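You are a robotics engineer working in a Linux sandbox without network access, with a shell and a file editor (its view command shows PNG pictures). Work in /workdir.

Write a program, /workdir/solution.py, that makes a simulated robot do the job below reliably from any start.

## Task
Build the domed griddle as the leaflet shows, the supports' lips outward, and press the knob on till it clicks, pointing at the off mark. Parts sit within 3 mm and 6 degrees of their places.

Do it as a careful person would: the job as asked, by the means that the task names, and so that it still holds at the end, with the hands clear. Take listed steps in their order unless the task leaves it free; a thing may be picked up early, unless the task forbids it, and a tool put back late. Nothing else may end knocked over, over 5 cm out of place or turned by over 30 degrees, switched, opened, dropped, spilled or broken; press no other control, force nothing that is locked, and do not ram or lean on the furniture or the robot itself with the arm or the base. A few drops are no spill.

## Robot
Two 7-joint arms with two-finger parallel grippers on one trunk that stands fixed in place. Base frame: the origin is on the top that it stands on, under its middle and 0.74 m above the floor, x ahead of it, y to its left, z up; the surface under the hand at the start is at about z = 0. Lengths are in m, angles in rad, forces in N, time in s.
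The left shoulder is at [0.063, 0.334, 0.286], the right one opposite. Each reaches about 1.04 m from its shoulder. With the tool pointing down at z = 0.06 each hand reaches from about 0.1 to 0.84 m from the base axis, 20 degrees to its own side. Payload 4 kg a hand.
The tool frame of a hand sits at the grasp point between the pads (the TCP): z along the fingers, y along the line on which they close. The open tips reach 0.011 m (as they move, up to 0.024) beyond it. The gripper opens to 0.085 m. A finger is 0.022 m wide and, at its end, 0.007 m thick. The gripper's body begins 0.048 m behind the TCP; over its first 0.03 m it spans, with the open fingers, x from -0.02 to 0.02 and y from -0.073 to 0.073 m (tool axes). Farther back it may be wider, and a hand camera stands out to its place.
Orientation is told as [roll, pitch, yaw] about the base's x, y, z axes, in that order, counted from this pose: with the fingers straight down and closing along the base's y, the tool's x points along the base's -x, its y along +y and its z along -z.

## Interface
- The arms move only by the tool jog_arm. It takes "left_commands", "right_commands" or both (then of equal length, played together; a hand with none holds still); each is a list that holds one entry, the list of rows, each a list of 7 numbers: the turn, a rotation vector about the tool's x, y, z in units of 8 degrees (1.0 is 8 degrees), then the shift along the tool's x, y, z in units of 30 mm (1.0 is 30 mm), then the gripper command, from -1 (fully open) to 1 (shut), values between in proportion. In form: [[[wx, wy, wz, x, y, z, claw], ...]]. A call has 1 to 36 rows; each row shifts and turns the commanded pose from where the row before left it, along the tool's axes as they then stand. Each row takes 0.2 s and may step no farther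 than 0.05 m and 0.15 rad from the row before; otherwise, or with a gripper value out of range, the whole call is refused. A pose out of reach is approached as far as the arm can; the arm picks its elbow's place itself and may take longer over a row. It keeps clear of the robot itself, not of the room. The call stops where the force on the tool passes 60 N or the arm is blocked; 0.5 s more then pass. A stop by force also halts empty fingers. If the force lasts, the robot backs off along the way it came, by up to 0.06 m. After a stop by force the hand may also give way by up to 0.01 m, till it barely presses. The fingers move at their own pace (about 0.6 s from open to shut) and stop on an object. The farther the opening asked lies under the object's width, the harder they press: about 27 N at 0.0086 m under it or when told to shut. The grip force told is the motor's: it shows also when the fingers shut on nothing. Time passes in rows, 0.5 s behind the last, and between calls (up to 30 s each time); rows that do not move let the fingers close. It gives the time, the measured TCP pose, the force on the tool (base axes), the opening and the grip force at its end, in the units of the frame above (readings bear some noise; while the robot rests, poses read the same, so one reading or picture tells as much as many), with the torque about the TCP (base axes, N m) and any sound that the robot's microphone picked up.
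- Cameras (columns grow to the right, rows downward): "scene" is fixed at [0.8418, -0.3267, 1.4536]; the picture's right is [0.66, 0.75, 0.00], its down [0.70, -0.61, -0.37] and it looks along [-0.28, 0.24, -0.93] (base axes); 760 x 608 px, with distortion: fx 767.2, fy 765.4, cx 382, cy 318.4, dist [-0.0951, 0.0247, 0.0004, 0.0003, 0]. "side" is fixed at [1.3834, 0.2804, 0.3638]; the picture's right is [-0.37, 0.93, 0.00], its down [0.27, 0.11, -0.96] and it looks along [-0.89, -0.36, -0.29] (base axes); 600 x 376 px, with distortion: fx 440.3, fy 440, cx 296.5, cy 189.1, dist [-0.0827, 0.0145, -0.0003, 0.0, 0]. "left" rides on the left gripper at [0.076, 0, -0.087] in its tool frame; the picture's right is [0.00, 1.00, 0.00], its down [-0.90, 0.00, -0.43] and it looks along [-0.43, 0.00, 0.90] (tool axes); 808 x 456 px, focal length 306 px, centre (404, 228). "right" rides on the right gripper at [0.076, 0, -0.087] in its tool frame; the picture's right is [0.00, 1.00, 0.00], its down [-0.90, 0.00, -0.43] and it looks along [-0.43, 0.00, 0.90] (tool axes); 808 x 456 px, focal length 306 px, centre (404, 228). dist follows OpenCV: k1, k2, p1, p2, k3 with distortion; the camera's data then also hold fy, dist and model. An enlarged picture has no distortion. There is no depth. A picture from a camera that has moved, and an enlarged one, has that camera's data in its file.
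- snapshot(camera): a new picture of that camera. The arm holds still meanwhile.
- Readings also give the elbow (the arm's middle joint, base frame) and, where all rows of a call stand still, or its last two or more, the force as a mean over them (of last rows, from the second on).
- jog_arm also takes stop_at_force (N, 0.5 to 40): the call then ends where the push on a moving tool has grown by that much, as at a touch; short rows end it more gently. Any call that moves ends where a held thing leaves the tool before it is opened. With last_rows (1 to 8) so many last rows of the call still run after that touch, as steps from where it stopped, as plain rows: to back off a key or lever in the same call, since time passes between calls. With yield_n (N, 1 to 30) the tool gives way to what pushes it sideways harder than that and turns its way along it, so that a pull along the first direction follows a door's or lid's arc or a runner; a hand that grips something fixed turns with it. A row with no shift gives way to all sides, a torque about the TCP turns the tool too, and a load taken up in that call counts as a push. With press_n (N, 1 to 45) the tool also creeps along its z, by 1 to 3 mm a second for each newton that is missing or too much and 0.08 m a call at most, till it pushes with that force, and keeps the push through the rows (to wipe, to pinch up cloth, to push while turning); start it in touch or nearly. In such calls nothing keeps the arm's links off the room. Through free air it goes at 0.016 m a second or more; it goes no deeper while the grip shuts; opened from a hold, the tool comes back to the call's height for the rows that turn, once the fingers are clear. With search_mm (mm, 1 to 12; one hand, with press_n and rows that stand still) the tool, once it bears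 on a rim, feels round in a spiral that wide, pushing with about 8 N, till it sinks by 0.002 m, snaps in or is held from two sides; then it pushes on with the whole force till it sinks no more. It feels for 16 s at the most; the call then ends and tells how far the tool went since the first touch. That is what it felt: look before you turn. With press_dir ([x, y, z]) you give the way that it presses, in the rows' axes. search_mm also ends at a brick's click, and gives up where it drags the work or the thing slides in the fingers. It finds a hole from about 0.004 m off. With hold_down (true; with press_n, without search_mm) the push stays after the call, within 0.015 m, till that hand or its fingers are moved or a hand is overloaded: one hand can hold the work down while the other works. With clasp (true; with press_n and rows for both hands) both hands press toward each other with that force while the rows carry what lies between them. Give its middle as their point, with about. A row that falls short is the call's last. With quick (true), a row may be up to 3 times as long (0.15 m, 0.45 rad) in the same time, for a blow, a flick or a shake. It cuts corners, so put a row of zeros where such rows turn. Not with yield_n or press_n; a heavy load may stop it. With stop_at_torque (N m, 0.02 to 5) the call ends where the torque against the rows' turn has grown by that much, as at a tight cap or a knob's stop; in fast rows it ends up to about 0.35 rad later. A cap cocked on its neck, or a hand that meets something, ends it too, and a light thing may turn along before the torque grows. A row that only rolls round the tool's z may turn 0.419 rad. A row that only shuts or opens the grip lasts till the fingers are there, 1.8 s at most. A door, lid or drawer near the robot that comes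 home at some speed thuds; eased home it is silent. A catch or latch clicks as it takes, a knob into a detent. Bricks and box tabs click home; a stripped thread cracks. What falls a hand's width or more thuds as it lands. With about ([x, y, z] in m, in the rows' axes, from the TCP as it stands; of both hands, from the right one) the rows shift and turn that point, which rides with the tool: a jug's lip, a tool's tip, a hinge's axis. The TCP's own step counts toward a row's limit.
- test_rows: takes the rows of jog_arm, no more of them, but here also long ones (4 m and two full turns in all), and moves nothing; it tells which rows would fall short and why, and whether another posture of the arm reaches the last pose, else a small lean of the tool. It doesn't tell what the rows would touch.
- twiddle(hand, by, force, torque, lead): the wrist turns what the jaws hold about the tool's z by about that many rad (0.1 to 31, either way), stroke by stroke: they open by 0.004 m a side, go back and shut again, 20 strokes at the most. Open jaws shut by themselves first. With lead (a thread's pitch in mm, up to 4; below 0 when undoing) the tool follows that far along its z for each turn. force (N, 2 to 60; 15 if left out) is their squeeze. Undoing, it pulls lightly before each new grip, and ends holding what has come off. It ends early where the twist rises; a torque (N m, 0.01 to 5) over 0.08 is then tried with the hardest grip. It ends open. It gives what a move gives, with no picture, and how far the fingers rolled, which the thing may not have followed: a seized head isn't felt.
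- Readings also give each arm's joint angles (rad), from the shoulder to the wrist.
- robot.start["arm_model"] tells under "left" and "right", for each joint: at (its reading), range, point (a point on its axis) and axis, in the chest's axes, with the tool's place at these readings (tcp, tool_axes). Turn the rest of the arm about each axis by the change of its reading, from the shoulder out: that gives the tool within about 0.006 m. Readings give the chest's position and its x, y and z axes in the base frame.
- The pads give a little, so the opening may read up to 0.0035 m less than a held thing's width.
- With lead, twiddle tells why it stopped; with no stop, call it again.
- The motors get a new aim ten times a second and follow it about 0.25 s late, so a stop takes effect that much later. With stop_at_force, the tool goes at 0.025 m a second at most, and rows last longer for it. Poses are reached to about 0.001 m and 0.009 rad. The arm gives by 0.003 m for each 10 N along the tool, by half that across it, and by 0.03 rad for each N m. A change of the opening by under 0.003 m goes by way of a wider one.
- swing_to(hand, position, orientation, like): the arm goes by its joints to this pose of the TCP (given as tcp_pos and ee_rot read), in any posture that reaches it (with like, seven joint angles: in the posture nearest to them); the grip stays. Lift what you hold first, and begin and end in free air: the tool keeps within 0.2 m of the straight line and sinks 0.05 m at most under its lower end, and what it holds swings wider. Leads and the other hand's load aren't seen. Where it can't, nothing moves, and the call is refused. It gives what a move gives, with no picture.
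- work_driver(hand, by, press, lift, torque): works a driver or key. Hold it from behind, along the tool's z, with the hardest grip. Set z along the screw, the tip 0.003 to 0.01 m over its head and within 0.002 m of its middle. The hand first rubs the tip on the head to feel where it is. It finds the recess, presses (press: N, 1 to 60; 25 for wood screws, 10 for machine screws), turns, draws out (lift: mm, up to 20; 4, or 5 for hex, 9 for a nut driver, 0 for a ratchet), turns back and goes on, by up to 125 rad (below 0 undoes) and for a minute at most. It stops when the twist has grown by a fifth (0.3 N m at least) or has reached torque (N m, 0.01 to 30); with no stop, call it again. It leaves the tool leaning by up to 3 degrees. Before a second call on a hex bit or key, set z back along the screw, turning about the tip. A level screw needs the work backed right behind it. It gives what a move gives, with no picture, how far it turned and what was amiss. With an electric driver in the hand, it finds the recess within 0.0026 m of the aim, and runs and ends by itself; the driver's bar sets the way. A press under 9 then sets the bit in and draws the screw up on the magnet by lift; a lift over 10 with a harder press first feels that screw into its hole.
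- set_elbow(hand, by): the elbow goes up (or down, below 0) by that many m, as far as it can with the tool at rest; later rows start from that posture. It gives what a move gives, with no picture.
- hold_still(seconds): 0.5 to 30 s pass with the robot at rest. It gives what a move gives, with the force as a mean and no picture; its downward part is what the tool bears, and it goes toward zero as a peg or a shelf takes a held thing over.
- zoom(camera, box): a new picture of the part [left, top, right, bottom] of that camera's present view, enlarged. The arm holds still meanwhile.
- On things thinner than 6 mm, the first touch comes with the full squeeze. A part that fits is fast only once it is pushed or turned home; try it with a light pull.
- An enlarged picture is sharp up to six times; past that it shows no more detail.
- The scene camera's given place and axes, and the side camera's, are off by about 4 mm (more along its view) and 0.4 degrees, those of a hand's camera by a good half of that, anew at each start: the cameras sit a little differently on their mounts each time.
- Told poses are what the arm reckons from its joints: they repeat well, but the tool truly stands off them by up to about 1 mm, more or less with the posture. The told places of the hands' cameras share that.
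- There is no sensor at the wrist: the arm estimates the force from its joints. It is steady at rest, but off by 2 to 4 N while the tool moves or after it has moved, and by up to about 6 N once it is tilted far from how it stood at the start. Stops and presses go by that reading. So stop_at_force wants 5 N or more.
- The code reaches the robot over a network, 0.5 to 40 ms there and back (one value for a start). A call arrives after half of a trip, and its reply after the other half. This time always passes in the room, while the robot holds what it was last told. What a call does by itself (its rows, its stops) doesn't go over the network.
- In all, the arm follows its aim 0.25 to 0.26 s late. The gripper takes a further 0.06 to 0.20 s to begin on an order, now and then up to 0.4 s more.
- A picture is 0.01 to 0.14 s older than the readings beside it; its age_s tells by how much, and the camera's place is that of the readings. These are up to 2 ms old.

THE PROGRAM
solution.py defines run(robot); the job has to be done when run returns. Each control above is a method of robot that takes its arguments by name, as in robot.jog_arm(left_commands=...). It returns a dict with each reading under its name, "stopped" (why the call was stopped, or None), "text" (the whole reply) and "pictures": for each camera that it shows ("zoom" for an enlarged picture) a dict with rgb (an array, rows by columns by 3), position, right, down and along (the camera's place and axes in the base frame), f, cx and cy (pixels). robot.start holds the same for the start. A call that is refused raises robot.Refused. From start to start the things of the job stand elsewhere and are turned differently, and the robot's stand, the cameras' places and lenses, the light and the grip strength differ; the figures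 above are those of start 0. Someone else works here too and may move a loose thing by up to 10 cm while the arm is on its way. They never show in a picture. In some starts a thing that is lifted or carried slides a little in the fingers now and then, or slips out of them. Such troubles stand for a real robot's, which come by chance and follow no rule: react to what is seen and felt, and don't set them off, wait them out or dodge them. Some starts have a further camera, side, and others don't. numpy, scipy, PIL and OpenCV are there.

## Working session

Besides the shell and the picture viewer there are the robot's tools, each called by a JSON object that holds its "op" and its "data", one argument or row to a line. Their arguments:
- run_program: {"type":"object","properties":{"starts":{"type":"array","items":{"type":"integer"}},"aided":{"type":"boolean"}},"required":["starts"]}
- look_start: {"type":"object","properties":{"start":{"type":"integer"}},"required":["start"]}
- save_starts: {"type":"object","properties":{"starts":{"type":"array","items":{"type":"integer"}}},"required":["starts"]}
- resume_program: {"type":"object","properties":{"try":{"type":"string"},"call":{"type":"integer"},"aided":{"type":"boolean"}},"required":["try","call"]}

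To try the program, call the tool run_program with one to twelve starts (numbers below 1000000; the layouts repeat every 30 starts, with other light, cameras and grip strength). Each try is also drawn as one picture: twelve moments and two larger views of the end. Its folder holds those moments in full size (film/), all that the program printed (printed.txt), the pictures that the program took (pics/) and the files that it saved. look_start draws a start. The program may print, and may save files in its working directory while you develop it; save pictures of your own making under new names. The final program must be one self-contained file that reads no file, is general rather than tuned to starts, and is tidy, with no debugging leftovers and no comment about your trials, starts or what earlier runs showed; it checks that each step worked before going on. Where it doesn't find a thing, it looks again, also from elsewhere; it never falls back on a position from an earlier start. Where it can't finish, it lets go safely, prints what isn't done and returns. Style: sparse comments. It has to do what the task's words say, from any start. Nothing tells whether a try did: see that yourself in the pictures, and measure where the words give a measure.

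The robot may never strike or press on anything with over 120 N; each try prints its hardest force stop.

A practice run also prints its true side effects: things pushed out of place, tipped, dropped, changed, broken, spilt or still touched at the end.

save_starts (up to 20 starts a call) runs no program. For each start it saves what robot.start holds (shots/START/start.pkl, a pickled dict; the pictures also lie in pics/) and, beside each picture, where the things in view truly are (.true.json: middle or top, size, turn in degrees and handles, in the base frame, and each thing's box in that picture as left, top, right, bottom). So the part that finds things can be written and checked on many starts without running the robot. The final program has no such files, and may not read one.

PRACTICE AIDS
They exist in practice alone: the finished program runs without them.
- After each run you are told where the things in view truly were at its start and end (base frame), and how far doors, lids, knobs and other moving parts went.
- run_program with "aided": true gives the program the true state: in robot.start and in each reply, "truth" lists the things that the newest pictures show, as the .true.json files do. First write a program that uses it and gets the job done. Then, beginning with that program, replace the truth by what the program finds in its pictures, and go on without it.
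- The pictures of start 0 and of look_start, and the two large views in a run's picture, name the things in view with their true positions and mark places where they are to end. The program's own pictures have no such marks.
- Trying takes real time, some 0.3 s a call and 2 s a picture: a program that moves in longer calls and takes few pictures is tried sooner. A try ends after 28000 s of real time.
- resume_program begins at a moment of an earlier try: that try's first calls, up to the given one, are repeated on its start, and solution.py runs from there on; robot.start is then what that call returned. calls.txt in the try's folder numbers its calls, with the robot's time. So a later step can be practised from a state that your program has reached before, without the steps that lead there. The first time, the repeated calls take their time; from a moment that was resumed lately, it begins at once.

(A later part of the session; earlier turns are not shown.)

```bash
cd /workdir && ls && wc -l src/*.py && cat src/a_head.py src/b_shapes.py src/c_models.py
```

```text
alltruth.txt
build.sh
dev.py
devhook.py
e1.py
exp.py
fake.py
fix.npy
geo.pkl
geo.py
geo2.py
geo3.py
lib0.py
mont.py
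pics
replay.py
runs
shots
solution.py
src
start0
t.py
t2.py
v
   95 src/a_head.py
   61 src/b_shapes.py
  105 src/c_models.py
  157 src/d_view.py
  203 src/e_find.py
  104 src/f_arm.py
  173 src/g_room.py
   88 src/h_grips.py
  125 src/j_rig.py
  156 src/k_worker.py
  110 src/m_job.py
 1377 total
"""Builds the domed griddle: burner body, flame ring, cap, three supports, knob, dome."""
import itertools
from types import SimpleNamespace

import cv2
import numpy as np
from scipy.spatial import ConvexHull
from scipy.spatial.transform import Rotation

PI = np.pi
X, Y, Z = np.eye(3)
HANDS = ("left", "right")
TOOL_DOWN = np.diag([-1.0, 1.0, -1.0])
CAMERA_AT = np.array([0.076, 0.0, -0.087])
CAMERA_AXES = np.array([[0, 1, 0], [-0.9026, 0, -0.4305], [-0.4305, 0, 0.9026]]).T


class Trouble(Exception):
    """A step went wrong; the caller may try it again."""


# ---------------------------------------------------------------- frames


def turn(vector):
    return Rotation.from_rotvec(np.array(vector, float)).as_matrix()


def turn_vector(matrix):
    return Rotation.from_matrix(matrix).as_rotvec()


def frame(at=(0, 0, 0), axes=None, yaw=0.0):
    T = np.eye(4)
    T[:3, :3] = turn(Z * yaw) if axes is None else axes
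    T[:3, 3] = at
    return T


def inv(T):
    return frame(-T[:3, :3].T @ T[:3, 3], T[:3, :3].T)


def apply(T, points):
    return np.asarray(points) @ T[:3, :3].T + T[:3, 3]


def apply_each(poses, points):
    return points @ poses[:, :3, :3].transpose(0, 2, 1) + poses[:, None, :3, 3]


def shifted(T, by):
    T = T.copy()
    T[..., :3, 3] += by
    return T


def raised(T, by):
    return shifted(T, Z * by)


def yaw_of(T):
    return float(np.arctan2(T[1, 0], T[0, 0]))


def wrap(angle, period=2 * PI):
    return (angle + period / 2) % period - period / 2


def unit(v):
    return v / np.maximum(np.linalg.norm(v, axis=-1, keepdims=True), 1e-12)


def apart(A, B):
    """Distance and angle between two poses."""
    return np.linalg.norm(A[:3, 3] - B[:3, 3]), np.linalg.norm(turn_vector(A[:3, :3].T @ B[:3, :3]))


def between(A, B, share):
    R = A[:3, :3] @ turn(share * turn_vector(A[:3, :3].T @ B[:3, :3]))
    return frame(A[:3, 3] + share * (B[:3, 3] - A[:3, 3]), R)


def circle(radius, z, count=32):
    a = np.arange(count) * 2 * PI / count
    return np.c_[radius * np.cos(a), radius * np.sin(a), np.full(count, float(z))]


def corners(xs, ys, zs):
    return np.array(list(itertools.product(xs, ys, zs)), float)


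BALL = unit(np.delete(corners((-1, 0, 1), (-1, 0, 1), (-1, 0, 1)), 13, 0))


# ---------------------------------------------------------------- shapes


class Shape:
    """Convex solids, with marks (painted or sunk outlines on level faces), sampled along their edges."""

    def __init__(self, solids, marks=(), spacing=0.001):
        self.solids = [np.asarray(s, float) for s in solids]
        self.planes, lines = [], []
        for solid in self.solids:
            hull = ConvexHull(solid)
            self.planes.append(np.unique(hull.equations.round(5), axis=0))
            normal = hull.equations[:, :3]
            for i, (face, beside) in enumerate(zip(hull.simplices, hull.neighbors)):
                for k, j in enumerate(beside):
                    if j > i and normal[i] @ normal[j] < 0.9999:
                        lines.append((*solid[np.delete(face, k)], normal[i], normal[j]))
        for outline, facing in marks:
            lines += [(a, b, facing, -facing) for a, b in zip(outline, np.roll(outline, -1, 0))]
        rows = []
        for a, b, one, other in lines:
            count = max(1, round(np.linalg.norm(b - a) / spacing))
            rows += [(a + (b - a) * (k + 0.5) / count, unit(b - a), one, other) for k in range(count)]
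        self.points, self.tangents, self.one, self.other = np.array(rows).transpose(1, 0, 2)
        bend = (self.one * self.other).sum(1)
        self.mark, self.sharp = bend < -0.999, bend < 0.9
        self.vertices = np.vstack(self.solids)
        self.middle = (self.vertices.min(0) + self.vertices.max(0)) / 2
        self.half = self.vertices.max(0) - self.middle
        self.bounds = [np.vstack([p, np.c_[BALL, -(s @ BALL.T).max(0)]]) for p, s in zip(self.planes, self.solids)]
        self.radius = np.linalg.norm(self.vertices - self.middle, axis=1).max()

    def distance(self, points):
        return np.min([(points @ p[:, :3].T + p[:, 3]).max(-1) for p in self.bounds], 0)

    def hides(self, eye, points, slack=0.0002):
        hidden = np.zeros(len(points), bool)
        for p in self.planes:
            start = p[:, :3] @ eye + p[:, 3] + slack
            rate = (points - eye) @ p[:, :3].T
            t = -start / np.where(np.abs(rate) < 1e-12, 1e-12, rate)
            hidden |= np.where(rate < 0, t, 0).max(1).clip(0) < np.where(rate >= 0, t, 1).min(1).clip(max=1)
        return hidden

    def edges(self, eye):
        """Indices of the edge samples that show from eye."""
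        to_eye = unit(eye - self.points)
        a, b = (to_eye * self.one).sum(1) > 0, (to_eye * self.other).sum(1) > 0
        shown = np.flatnonzero(np.where(self.mark, a, (a != b) | (a & self.sharp)))
        return shown[~self.hides(eye, self.points[shown])]


def disc(radius, low, high, bevel=0.0, count=36):
    rings = [(radius - bevel, low), (radius, low + bevel), (radius, high - bevel), (radius - bevel, high)]
    return np.vstack([circle(r, z, count) for r, z in (rings if bevel else rings[1:3])])


def rectangle(xs, ys, z):
    return corners(xs, ys, [z])[[0, 1, 3, 2]]


# ---------------------------------------------------------------- the things, in metres

PLATE = 0.04
PLATE_HALF = np.array([0.115, 0.1375])
BURNER = np.array([0.0, 0.0225, 0.0])
STEM = np.array([0.0, -0.106, 0.0])
SOCKETS = [frame(BURNER, yaw=a) @ frame(0.0975 * X) for a in np.radians([90, 210, 330])]
TABLE_HALF = np.array([0.6, 0.425])
HANDLE = np.array([0.13, 0.0, 0.022])


def base_shape():
    solids = [corners([-0.115, 0.115], [-0.1375, 0.1375], [0.01, PLATE]),
              disc(0.003, PLATE, PLATE + 0.023, count=16) + BURNER + 0.035 * X,
              disc(0.003, PLATE, PLATE + 0.015, 0.0009, 16) + STEM]
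    paint = PLATE + 0.0003
    marks = [circle(0.0157, PLATE) + BURNER, rectangle([-0.1002, 0.1002], [-0.135, -0.077], paint),
             np.array([[0, -0.0888, paint], [0.0042, -0.0786, paint], [-0.0042, -0.0786, paint]])]
    for T in SOCKETS:
        solids.append(apply(T, corners([-0.0139, 0.0139], [-0.012, 0.012], [PLATE, PLATE + 0.0116])))
        marks.append(apply(T, rectangle([-0.0075, 0.0075], [-0.0055, 0.0055], PLATE + 0.0116)))
    return Shape(solids, [(m, Z) for m in marks], 0.0015)


def dome_shape():
    ball = (0.1**2 + 0.045**2) / 0.09
    rings = [circle(r, 0.055 - ball + np.sqrt(ball**2 - r**2), 48) for r in np.linspace(0.1, 0.01, 6)]
    solids = [np.vstack([circle(0.1, 0, 48)] + rings)]
    for side in (1, -1):
        solids.append(disc(0.009, -0.034, 0.034, 0.002, 20)[:, [0, 2, 1]] + HANDLE * [side, 1, 1])
        solids += [corners([side * 0.085, side * 0.13], [y - 0.004, y + 0.004], [0.0215, 0.0235]) for y in (0.022, -0.022)]
    return Shape(solids, spacing=0.003)


FORK = [corners([0.025, 0.0397], [s * 0.0042, s * 0.0076], [0.016, 0.024]) for s in (1, -1)]
POINTER = rectangle([-0.0016, 0.0016], [0.001, 0.0145], 0.021)
LIP = np.vstack([corners([0.0042, 0.0109], [-0.0066, 0.0066], [0.0407]),
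                 corners([0.0087, 0.0109], [-0.0066, 0.0066], [0.0517])])
RACK_HOLES = [frame((x, 0, 0.005)) for x in (-0.06, 0, 0.06)]
BOARD = np.array([[-0.21, -0.0965, 0.003], [0.21, -0.0965, 0.003], [0.21, 0.056, 0.265], [-0.21, 0.056, 0.265]])

SHAPES = {
    "base": base_shape(),
    "body": Shape([disc(0.015, 0, 0.017, 0.0008), disc(0.0259, 0.016, 0.022, 0.0008),
                   disc(0.0259, 0.022, 0.032, 0.0008)] + FORK,
                  [(circle(0.0192, 0.032, 36), Z), (circle(0.011, 0, 36), -Z)], 0.0015),
    "ring": Shape([disc(0.0177, 0, 0.01, 0.0008), disc(0.0277, 0.009, 0.022, 0.0005)],
                  [(circle(0.0153, 0.022, 36), Z), (circle(0.0153, 0, 36), -Z)], 0.0015),
    "cap": Shape([disc(0.014, 0, 0.01, 0.001), disc(0.0278, 0.008, 0.017, 0.0018)], spacing=0.0015),
    "knob": Shape([disc(0.0165, 0, 0.0143, 0.0005), disc(0.0165, 0.0143, 0.0206, 0.002)],
                  [(POINTER, Z), (circle(0.0038, 0, 16), -Z)], 0.0015),
    "support": Shape([corners([-0.0068, 0.0068], [-0.0046, 0.0046], [0, 0.011]),
                      corners([-0.0109, 0.0109], [-0.0066, 0.0066], [0.011, 0.0407]), LIP]),
    "dome": dome_shape(),
    "rack": Shape([corners([-0.08, 0.08], [-0.016, 0.016], [0, 0.016])],
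                  [(apply(T, rectangle([-0.0075, 0.0075], [-0.0055, 0.0055], 0.011)), Z) for T in RACK_HOLES], 0.003),
    "leaflet": Shape([np.vstack([BOARD, BOARD * [1, 1, 0], corners([-0.21, 0.21], [0.097], [0, 0.01])])], spacing=0.01),
    "trunk": Shape([disc(0.052, 0, 0.08, count=12), corners([-0.125, 0.082], [-0.032, 0.032], [0.065, 0.13]),
                    np.vstack([circle(0.024, 0.1, 8) + 0.01 * X, circle(0.024, 0.9, 8) - 0.232 * X]),
                    corners([-0.3, -0.09], [-0.06, 0.06], [0.75, 0.95])], spacing=1),
    "column": Shape([disc(0.056, 0, 0.33, count=12)], spacing=1),
}

# Where each part ends, on the base; the supports have a socket each.
SEATS = {
    "body": [frame(BURNER + 0.024 * Z)],
    "ring": [frame(BURNER + 0.048 * Z)],
    "cap": [frame(BURNER + 0.0635 * Z)],
    "support": [raised(T, 0.041) for T in SOCKETS],
    "knob": [frame(STEM + 0.041 * Z)],
    "dome": [frame(BURNER + 0.0817 * Z)],
}
ROUND = ("ring", "cap")


def tip_of(gap):
    """How far the finger tips reach past the TCP; they swing out as the gripper shuts."""
    return 0.0572 * np.sqrt(1 - (gap / 0.1143 - 0.094) ** 2) - 0.0324


def hand_balls(gap):
    """Centres (tool frame) and radii of balls that cover the hand."""
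    tip, half = tip_of(gap), gap / 2
    across, along = (-0.0095, -0.005, 0, 0.005, 0.0095), tip - np.array([0.0015, 0.007, 0.014, 0.023, 0.033])
    finger = [(*p, 0.0015) for p in corners(across, [half + 0.0015], along)]
    finger += [(*p, 0.0015) for p in corners(across[::2], [half + 0.006], along[:1])]
    finger += [(*p, 0.004) for p in corners([-0.0065, 0, 0.0065], [half + 0.0095], along[1:] - 0.003)]
    finger += [(0, half + 0.014, tip - 0.053, 0.016), (0, 0.03 + 0.6 * half, -0.06, 0.019),
               (0, 0.042 + 0.3 * half, -0.08, 0.019), (0, 0.017, -0.068, 0.021), (0.058, 0.02, -0.155, 0.03)]
    rest = [(0, 0, -0.1, 0.042), (0, 0, -0.135, 0.043), (-0.042, 0, -0.1, 0.026), (0.081, 0, -0.098, 0.025),
            (0.055, 0, -0.11, 0.015)]
    balls = np.vstack([finger, np.array(finger) * [1, -1, 1, 1], rest])
    return balls[:, :3], balls[:, 3]


def hand_outline(gap):
    """The parts of the hand that its own camera sees."""
    tip, half = tip_of(gap), gap / 2
    finger = [corners([-0.0125, 0.0125], [half - 0.0005, half + 0.016], [tip + 0.0015, tip - 0.04]),
              np.vstack([corners([-0.016, 0.016], [half - 0.003, half + 0.033], [tip - 0.04]),
                         corners([-0.021, 0.021], [0.002, 0.075], [-0.075])])]
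    palm = corners([-0.021, 0.021], [-0.035, 0.035], [-0.046, -0.08])
    return finger + [f * [1, -1, 1] for f in finger] + [palm]
```

```bash
cd /workdir && cat src/d_view.py src/e_find.py
```

```text
# ---------------------------------------------------------------- pictures


class View:
    """A picture with its camera. Blockers are (shape, pose) pairs that may stand in front of things."""

    def __init__(self, picture, fix=None, tool=None):
        self.rgb = np.ascontiguousarray(picture["rgb"])
        axes = np.array([picture["right"], picture["down"], picture["along"]], float).T
        self.told = frame(picture["position"], Rotation.from_matrix(axes).as_matrix())
        self.pose = self.told if fix is None else self.told @ fix
        self.focal = np.array([picture["f"], picture.get("fy", picture["f"])])
        self.centre = np.array([picture["cx"], picture["cy"]]) - 0.5
        self.dist = np.array(picture.get("dist", np.zeros(5)), float)
        self.size = np.array(self.rgb.shape[1::-1])
        self.clear = np.ones(self.rgb.shape[:2], "u1")
        self.tool, self.blockers, self.blurred, self.colours = tool, [], {}, {}

    @property
    def eye(self):
        return self.pose[:3, 3]

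    def bend(self, r2):
        r2 = np.minimum(r2, 1.5)
        return 1 + r2 * (self.dist[0] + r2 * self.dist[1])

    def pixels(self, local):
        flat = local[..., :2] / np.maximum(local[..., 2:], 1e-3)
        return flat * self.bend((flat**2).sum(-1, keepdims=True)) * self.focal + self.centre

    def project(self, points):
        return self.pixels(apply(inv(self.pose), points))

    def on_level(self, pixels, z):
        flat = bent = (np.asarray(pixels, float) - self.centre) / self.focal
        for _ in range(5):
            flat = bent / self.bend((flat**2).sum(-1, keepdims=True))
        ray = np.concatenate([flat, np.ones_like(flat[..., :1])], -1) @ self.pose[:3, :3].T
        return self.eye + ray * (z - self.eye[2]) / np.minimum(ray[..., 2:], -1e-3)

    def holds(self, pixels, border=2):
        return ((pixels > border) & (pixels < self.size - 1 - border)).all(-1)

    def scale(self, point):
        """Pixels to the metre at that point."""
        return self.focal[0] / max((point - self.eye) @ self.pose[:3, 2], 0.02)

    def draw(self, image, solids, value, shrink=1, corner=0):
        for solid in solids:
            local = apply(inv(self.pose), solid)
            local = local[local[:, 2] > 0.015]
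            if len(local) > 2:
                pixels = (self.pixels(local).clip(-3e4, 3e4) + 0.5) / shrink - 0.5 - corner
                cv2.fillConvexPoly(image, cv2.convexHull(np.int32(16 * pixels)), value, shift=4)
        return image

    def unblocked(self, points):
        free = sample(self.clear, self.project(points)) > 0
        for shape, T in self.blockers:
            free &= ~shape.hides(apply(inv(T), self.eye), apply(inv(T), points))
        return free

    def smooth(self, sigma):
        sigma = round(2 * sigma) / 2
        if sigma not in self.blurred:
            self.blurred[sigma] = cv2.GaussianBlur(np.log(self.rgb.astype("f4") + 25), (0, 0), sigma)
        return self.blurred[sigma]


def sample(image, pixels):
    flat = np.asarray(pixels, "f4").reshape(-1, 2)
    grid = np.resize(flat, (len(flat) // 1024 + 1, 1024, 2))
    values = cv2.remap(image, grid, None, cv2.INTER_LINEAR, borderMode=cv2.BORDER_REPLICATE)
    return values.reshape(-1, *image.shape[2:])[: len(flat)].reshape(*np.shape(pixels)[:-1], *image.shape[2:])


def edge_samples(shape, T, view):
    """The shape's edge points that this view shows, with their pixels and the edges' normals there."""
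    shown = shape.edges(apply(inv(T), view.eye))
    points = apply(T, shape.points[shown])
    pixels = view.project(points)
    step = view.project(points + 1e-4 * shape.tangents[shown] @ T[:3, :3].T) - pixels
    keep = view.holds(pixels, 4) & view.unblocked(points)
    keep &= np.linalg.norm(step, axis=1) > 2.5e-5 * view.scale(T[:3, 3])
    return shape.points[shown][keep], pixels[keep], unit(step[keep, ::-1]) * [1, -1]


def nearest_edges(view, pixels, normals, reach):
    """For each pixel: the offset to the likeliest edge along its normal, and that edge's strength (0 to 1)."""
    sigma = float(np.clip(reach / 7, 1, 4))
    step = sigma / 2
    offsets = np.arange(-np.ceil(reach / step) - 2, np.ceil(reach / step) + 3) * step
    line = pixels[:, None] + offsets[:, None] * normals[:, None]
    along = 1.5 * sigma * normals[:, None, ::-1] * [1, -1]
    profile = sum(sample(view.smooth(sigma), line + k * along) for k in (-1, 0, 1)) / 3
    slope = np.linalg.norm(profile[:, 2:] - profile[:, :-2], axis=2)
    before, here, after, offsets = slope[:, :-2], slope[:, 1:-1], slope[:, 2:], offsets[2:-2]
    strength = here**2 / (here**2 + 0.04**2) * ((here > before) & (here >= after))
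    best = (strength * here**0.25 * np.exp(-1.5 * (offsets / reach) ** 2)).argmax(1)
    pick = np.arange(len(pixels)), best
    fine = (before[pick] - after[pick]) / np.minimum(before[pick] - 2 * here[pick] + after[pick], -1e-9) / 2
    return offsets[best] + step * fine.clip(-1, 1), strength[pick]


def nudge(x):
    return frame(x[:3], turn(x[3:6]))


def fit_edges(shape, views, poses, spread, reaches):
    """Finds the numbers x, each expected within its spread, that lay the shape's edges on the pictures'.

    poses(x) gives the shape's pose for each view. Returns x and the share of the edges that were matched.
    """
    spread = np.asarray(spread, float)
    x, share = np.zeros(len(spread)), 0.0
    for reach in reaches:
        matches = []
        for view, T in zip(views, poses(x)):
            points, pixels, normals = edge_samples(shape, T, view)
            scale = view.scale(apply(T, shape.middle))
            within = max(reach * scale, 2.0)
            offset, strength = nearest_edges(view, pixels, normals, within) if len(points) else ([], [])
            matches.append((points, normals, (pixels * normals).sum(1) + offset, strength, within, scale))
        strength = np.concatenate([m[3] for m in matches])
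        if len(strength) < 25:
            return x, 0.0
        within = np.concatenate([np.full(len(m[0]), m[4]) for m in matches])
        near = np.concatenate([np.full(len(m[0]), max(0.0003 * m[5], 0.8)) for m in matches])

        def misses(y):
            return np.concatenate([(v.project(apply(T, m[0])) * m[1]).sum(1) - m[2]
                                   for v, T, m in zip(views, poses(y), matches)])

        miss = misses(x)
        slopes = np.array([misses(x + d) - miss for d in np.diag(spread) * 1e-3]).T * 1e3
        change = np.zeros(len(x))
        for soft in (0.8, 0.5, 0.3, 0.2, 0.2):
            weight = strength / (1 + ((miss + slopes @ change) / (soft * within)) ** 2) ** 2 / (4 * within) ** 2
            weighted = slopes.T * weight * 8
            change = -np.linalg.solve(weighted @ slopes + np.eye(len(x)), weighted @ miss + x / spread)
        x = x + change * spread
        share = float(np.mean(strength * (np.abs(miss + slopes @ change) < near)))
    return x, share


COARSE = (0.005, 0.004, 0.003, 0.002, 0.0013, 0.0008, 0.0006)
FINE = COARSE[3:]


def fit_pose(shape, T, views, spread, reaches=COARSE):
    """Refines T by shifts and turns along the base's axes (spread: six numbers) about the shape's middle."""
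    pivot = frame(apply(T, shape.middle))
    local = inv(pivot) @ T
    x, share = fit_edges(shape, views, lambda y: [pivot @ nudge(y) @ local] * len(views), spread, reaches)
    return pivot @ nudge(x) @ local, share


# ---------------------------------------------------------------- finding things by colour

# Mean and spread of red over green, blue over green and brightness (logarithms), counted from the table's.
COLOURS = {
    "blue": ((0.0, 0.0, -0.1), (0.06, 0.06, 0.45)),
    "pale": ((0.17, -0.16, 0.1), (0.06, 0.07, 0.3)),
    "dark": ((0.18, -0.16, -1.0), (0.08, 0.09, 0.3)),
    "red": ((0.9, -0.15, -0.9), (0.25, 0.12, 0.4)),
    "brass": ((0.4, -1.05, -0.35), (0.12, 0.25, 0.45)),
    "wood": ((0.42, -0.48, -0.2), (0.08, 0.1, 0.35)),
}


def tints(rgb):
    red, green, blue = cv2.split(np.log(cv2.GaussianBlur(rgb, (3, 3), 0).astype("f4") + 8))
    return cv2.merge([red - green, blue - green, green])


def table_tint(view):
    """The table's tint in a wide picture, or None if too little of it shows."""
    seen = tints(view.rgb)[::3, ::3][view.clear[::3, ::3] > 0]
    seen = seen[seen[:, 2] > np.percentile(seen[:, 2], 90) - 0.9]
    blue = seen[:, 1] - seen[:, 0]
    low, high = np.percentile(blue, [8, 96])
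    return np.median(seen[blue > high - 0.13], 0) if high - low > 0.25 else None


def sort_colours(view, table):
    """Gives each pixel a vote from -1 to 1 for each colour."""
    tint = tints(view.rgb) - table
    odds = [1 / (1 + (((tint - np.float32(mean)) / np.float32(spread)) ** 2).sum(-1) / 6) ** 4
            for mean, spread in COLOURS.values()]
    total = sum(odds) + 1e-12
    view.colours = {name: 2 * p / total - 1 for name, p in zip(COLOURS, odds)}


def votes(views, colour, points):
    """The views' joint vote for that colour at the points; 0 where none sees them."""
    total, weights = 0, 0.03
    for view in views:
        pixels = view.project(points)
        weight = view.holds(pixels) * sample(view.clear, pixels) * unit(view.eye - points)[..., 2].clip(0) ** 3
        total, weights = total + weight * sample(view.colours[colour], pixels), weights + weight
    return np.float32(total / weights)


def patch(xs, ys, z, counts=(5, 5)):
    return corners(np.linspace(*xs, counts[0]), np.linspace(*ys, counts[1]), [z])


def border(half, z, count=8):
    return np.vstack([patch((-half[0], half[0]), (-half[1], half[1]), z, c) for c in ((count, 2), (2, count))])


def round_probes(colour, inner, outer, z):
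    return [(colour, 0.55, circle(inner, z, 12)), (colour, -0.3, circle(outer, z, 16)),
            ("blue", 0.15, circle(outer, z, 16))]


# For each kind: the turn after which it looks the same, and level patches as (colour, weight, points).
PROBES = {
    "table": (PI, [("blue", 0.25, border(TABLE_HALF - 0.012, 0, 16)), ("blue", 0.15, border(TABLE_HALF - 0.06, 0)),
                   ("blue", -0.3, border(TABLE_HALF + 0.012, 0, 16)), ("blue", -0.3, border(TABLE_HALF + 0.06, 0))]),
    "leaflet": (2 * PI, [("pale", 0.25, patch((-0.2, 0.2), (-0.088, -0.088), 0.018, (12, 1))),
                         ("blue", -0.25, patch((-0.2, 0.2), (-0.06, -0.06), 0.066, (12, 1))),
                         ("blue", -0.15, patch((-0.2, 0.2), (-0.02, -0.02), 0.135, (12, 1))),
                         ("blue", 0.15, patch((-0.2, 0.2), (-0.115, -0.115), 0, (12, 1))),
                         ("blue", 0.2, patch((-0.225, 0.225), (-0.095, -0.06), 0.03, (2, 4)))]),
    "base": (2 * PI, [("pale", 0.3, patch((-0.104, 0.104), (-0.062, 0.128), PLATE, (6, 6))),
                      ("dark", 0.25, patch((-0.09, 0.09), (-0.126, -0.086), PLATE, (8, 3))),
                      ("dark", 0.15, np.array([apply(T, 0.008 * X) for T in SOCKETS]) + 0.05 * Z),
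                      ("blue", 0.3, border(PLATE_HALF + 0.022, 0.02))]),
    "dome": (PI, [("dark", 0.45, circle(0.085, 0.025, 16)), ("blue", 0.25, circle(0.122, 0.005, 16)),
                  ("wood", 0.3, patch((-0.13, 0.13), (-0.026, 0.026), 0.025, (2, 5)))]),
    "rack": (PI, [("wood", 0.65, patch((-0.072, 0.072), (-0.01, 0.01), 0.016, (10, 2))),
                  ("wood", -0.35, border((0.092, 0.03), 0.016))]),
    "body": (0, round_probes("pale", 0.021, 0.04, 0.028)),
    "ring": (0, round_probes("brass", 0.021, 0.038, 0.02)),
    "cap": (0, round_probes("dark", 0.021, 0.038, 0.015)),
    "knob": (0, round_probes("dark", 0.009, 0.026, 0.017)),
    "support": (0, [("red", 1.0, circle(0.004, 0.025, 8))]),
}


def scan(kind, views, centre, half, cell, allowed=None, level=0.0, count=1):
    """The likeliest poses of a thing in a square round centre, as (score, pose), the best first."""
    period, probes = PROBES[kind]
    size = max(np.linalg.norm(points[:, :2], axis=1).max() for _, _, points in probes)
    pad, n = int(size / cell) + 2, 2 * int(half / cell) + 1
    steps = (np.arange(n + 2 * pad) - n // 2 - pad) * cell
    grid = corners([0], [0], [level]) + np.stack(np.meshgrid(centre[0] + steps, centre[1] + steps, [0]), -1)[:, :, 0]
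    maps = {}
    for colour, _, points in probes:
        if (colour, points[0, 2]) not in maps:
            maps[colour, points[0, 2]] = votes(views, colour, grid + points[0, 2] * Z)
    grid = grid[pad:-pad, pad:-pad]
    best, best_yaw = np.full((n, n), -1, "f4"), np.zeros((n, n))
    for yaw in np.linspace(0, period, int(period * size / cell / 1.5) + 1, endpoint=False):
        score = np.zeros((n, n), "f4")
        for colour, weight, points in probes:
            image = maps[colour, points[0, 2]]
            cells = np.round(points @ turn(-yaw * Z) / cell).astype(int) + pad
            score += weight / len(points) * sum(image[j:j + n, i:i + n] for i, j, _ in cells)
        if allowed:
            score[~allowed(grid, yaw)] = -1
        best_yaw[score > best] = yaw
        best = np.maximum(best, score)
    best = cv2.GaussianBlur(best, (3, 3), 0.6)
    found = []
    for _ in range(count):
        at = np.unravel_index(best.argmax(), best.shape)
        found.append((float(best[at]), frame(grid[at], yaw=best_yaw[at])))
        best[np.linalg.norm(grid - grid[at], axis=-1) < max(size, 0.032)] = -1
    return found


# ---------------------------------------------------------------- small parts from close by

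PAINT = {"body": "pale", "ring": "brass", "cap": "dark", "knob": "dark", "support": "red"}
RESTING = (0.003, 0.003, 0.0004, 0.01, 0.01, 0.2)


class Sighting(SimpleNamespace):
    """A pose, with the shares of colour and of edges that speak for it."""

    def __bool__(self):
        return bool(self.edges > 0.35 and max(self.colour, 0) + 2.5 * self.edges > 1.4)


def rests(kind, at):
    """The ways in which a part can lie on a level with its middle over the point."""
    shape = SHAPES[kind]
    rolls = [0 * X, PI / 2 * X] + ([-PI / 2 * X, PI / 2 * Y, -PI / 2 * Y] if kind == "support" else [PI * X])
    for roll in rolls:
        R = turn(roll)
        axis = shape.middle * [kind != "body", 1, 1]
        lying = frame(np.r_[-(R @ axis)[:2], -(shape.vertices @ R[2]).min()], R)
        for yaw in range(0, 1 if kind != "support" and abs(R[2, 2]) > 0.5 else 360, 15):
            yield frame(at, yaw=np.radians(yaw)) @ lying


class Matcher:
    """Lays a part's outline and edges over a shrunk view, to see where they agree with it."""

    def __init__(self, kind, view, at, within):
        self.kind, self.shape, self.view = kind, SHAPES[kind], view
        self.shrink = max(1, round(view.scale(at) / 1300))
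        self.scale = view.scale(at) / self.shrink
        self.pad = round((within + 0.1) * self.scale)
        small = [cv2.resize(image, None, fx=1 / self.shrink, fy=1 / self.shrink, interpolation=cv2.INTER_AREA)
                 for image in (view.colours[PAINT[kind]] * view.clear, view.smooth(0.5 + 0.5 * self.shrink))]
        dx, dy = (cv2.Sobel(small[1], -1, *order, scale=1 / 8) for order in ((1, 0), (0, 1)))
        power = (dx**2 + dy**2).sum(-1)
        self.vote, self.lines = np.pad(small[0], self.pad), []
        for angle in np.arange(8) * PI / 8:
            across = ((dx * np.float32(np.cos(angle)) + dy * np.float32(np.sin(angle))) ** 2).sum(-1)
            lines = (across / (power + 1e-9)) ** 4 * power / (power + 0.025**2)
            self.lines.append(np.pad(cv2.GaussianBlur(lines, (0, 0), 0.8), self.pad))

    def slide(self, T, within):
        """The best place for the pose within that distance on its level: score, colour share, pose."""
        view, shape, reach = self.view, self.shape, round(within * self.scale)
        pixels = (view.project(apply(T, shape.vertices)) + 0.5) / self.shrink - 0.5
        low, high = np.int32(pixels.min(0)) - 4, np.int32(pixels.max(0)) + 5
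        (left, top), (right, bottom) = low + self.pad - reach, high + self.pad + reach
        _, pixels, normals = edge_samples(shape, T, view)
        if min(left, top) < 0 or right > self.vote.shape[1] or bottom > self.vote.shape[0] or len(pixels) < 25:
            return -1.0, 0.0, T
        stamp = view.draw(np.zeros((high - low)[::-1], "f4"), [apply(T, s) for s in shape.solids], 1, self.shrink, low)
        rim = cv2.dilate(stamp, np.ones((5, 5))) - stamp
        colour = cv2.matchTemplate(self.vote[top:bottom, left:right], stamp - 0.4 * rim, cv2.TM_CCORR) - 0.4 * rim.sum()
        cells = np.round((pixels + 0.5) / self.shrink - 0.5).astype(int) + self.pad - reach
        ways = np.round(np.arctan2(normals[:, 1], normals[:, 0]) * 8 / PI).astype(int) % 8
        n = 2 * reach + 1
        edges = sum(self.lines[k][j:j + n, i:i + n] for (i, j), k in zip(cells, ways))
        size = (shape.radius * self.scale) ** 2
        score = (edges - 0.25 * len(cells)) / len(shape.points) + (0.5 if self.kind == "support" else 0.06) * colour / size
        j, i = np.unravel_index(score.argmax(), score.shape)
        middle = apply(T, shape.middle)
        moved = view.on_level(view.project(middle) + np.array([i - reach, j - reach]) * self.shrink, middle[2])
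        return score[j, i], colour[j, i] / stamp.sum(), shifted(T, moved - middle)


def identify(kind, views, poses, within, spread=RESTING, possible=lambda T: True):
    """The best of the poses, each slid over the last view and then fitted to all of them."""
    shape, tried, best = SHAPES[kind], [], Sighting(score=-9, colour=0, edges=0, pose=poses[0])
    matchers = [Matcher(kind, view, apply(poses[0], shape.middle), within) for view in views]

    def score(T):
        return sum(matcher.slide(T, 0.001)[0] for matcher in matchers) + 0.02 * (T[2, 2] > 0.9)

    for _, _, T in sorted((matchers[-1].slide(T, within) for T in poses), key=lambda f: -f[0] - 0.02 * f[2][2, 2]):
        if len(tried) < (7 if kind == "support" else 4) and all(apart(T, U)[1] > 0.5 for U in tried) and possible(T):
            tried.append(T)
            T = fit_pose(shape, matchers[-1].slide(T, 0.003)[2], views, spread, COARSE[2:])[0]
            if kind in ("body", "knob") and abs(T[2, 2]) > 0.5:
                T = max((T @ frame(yaw=a) for a in np.radians(range(0, 360, 5))), key=lambda U: matchers[-1].slide(U, 0)[0])
            T, share = fit_pose(shape, T, views, spread, FINE)
            if score(T) > best.score and possible(T):
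                best = Sighting(score=score(T), colour=matchers[-1].slide(T, 0)[1], edges=share, pose=T)
    return best
```

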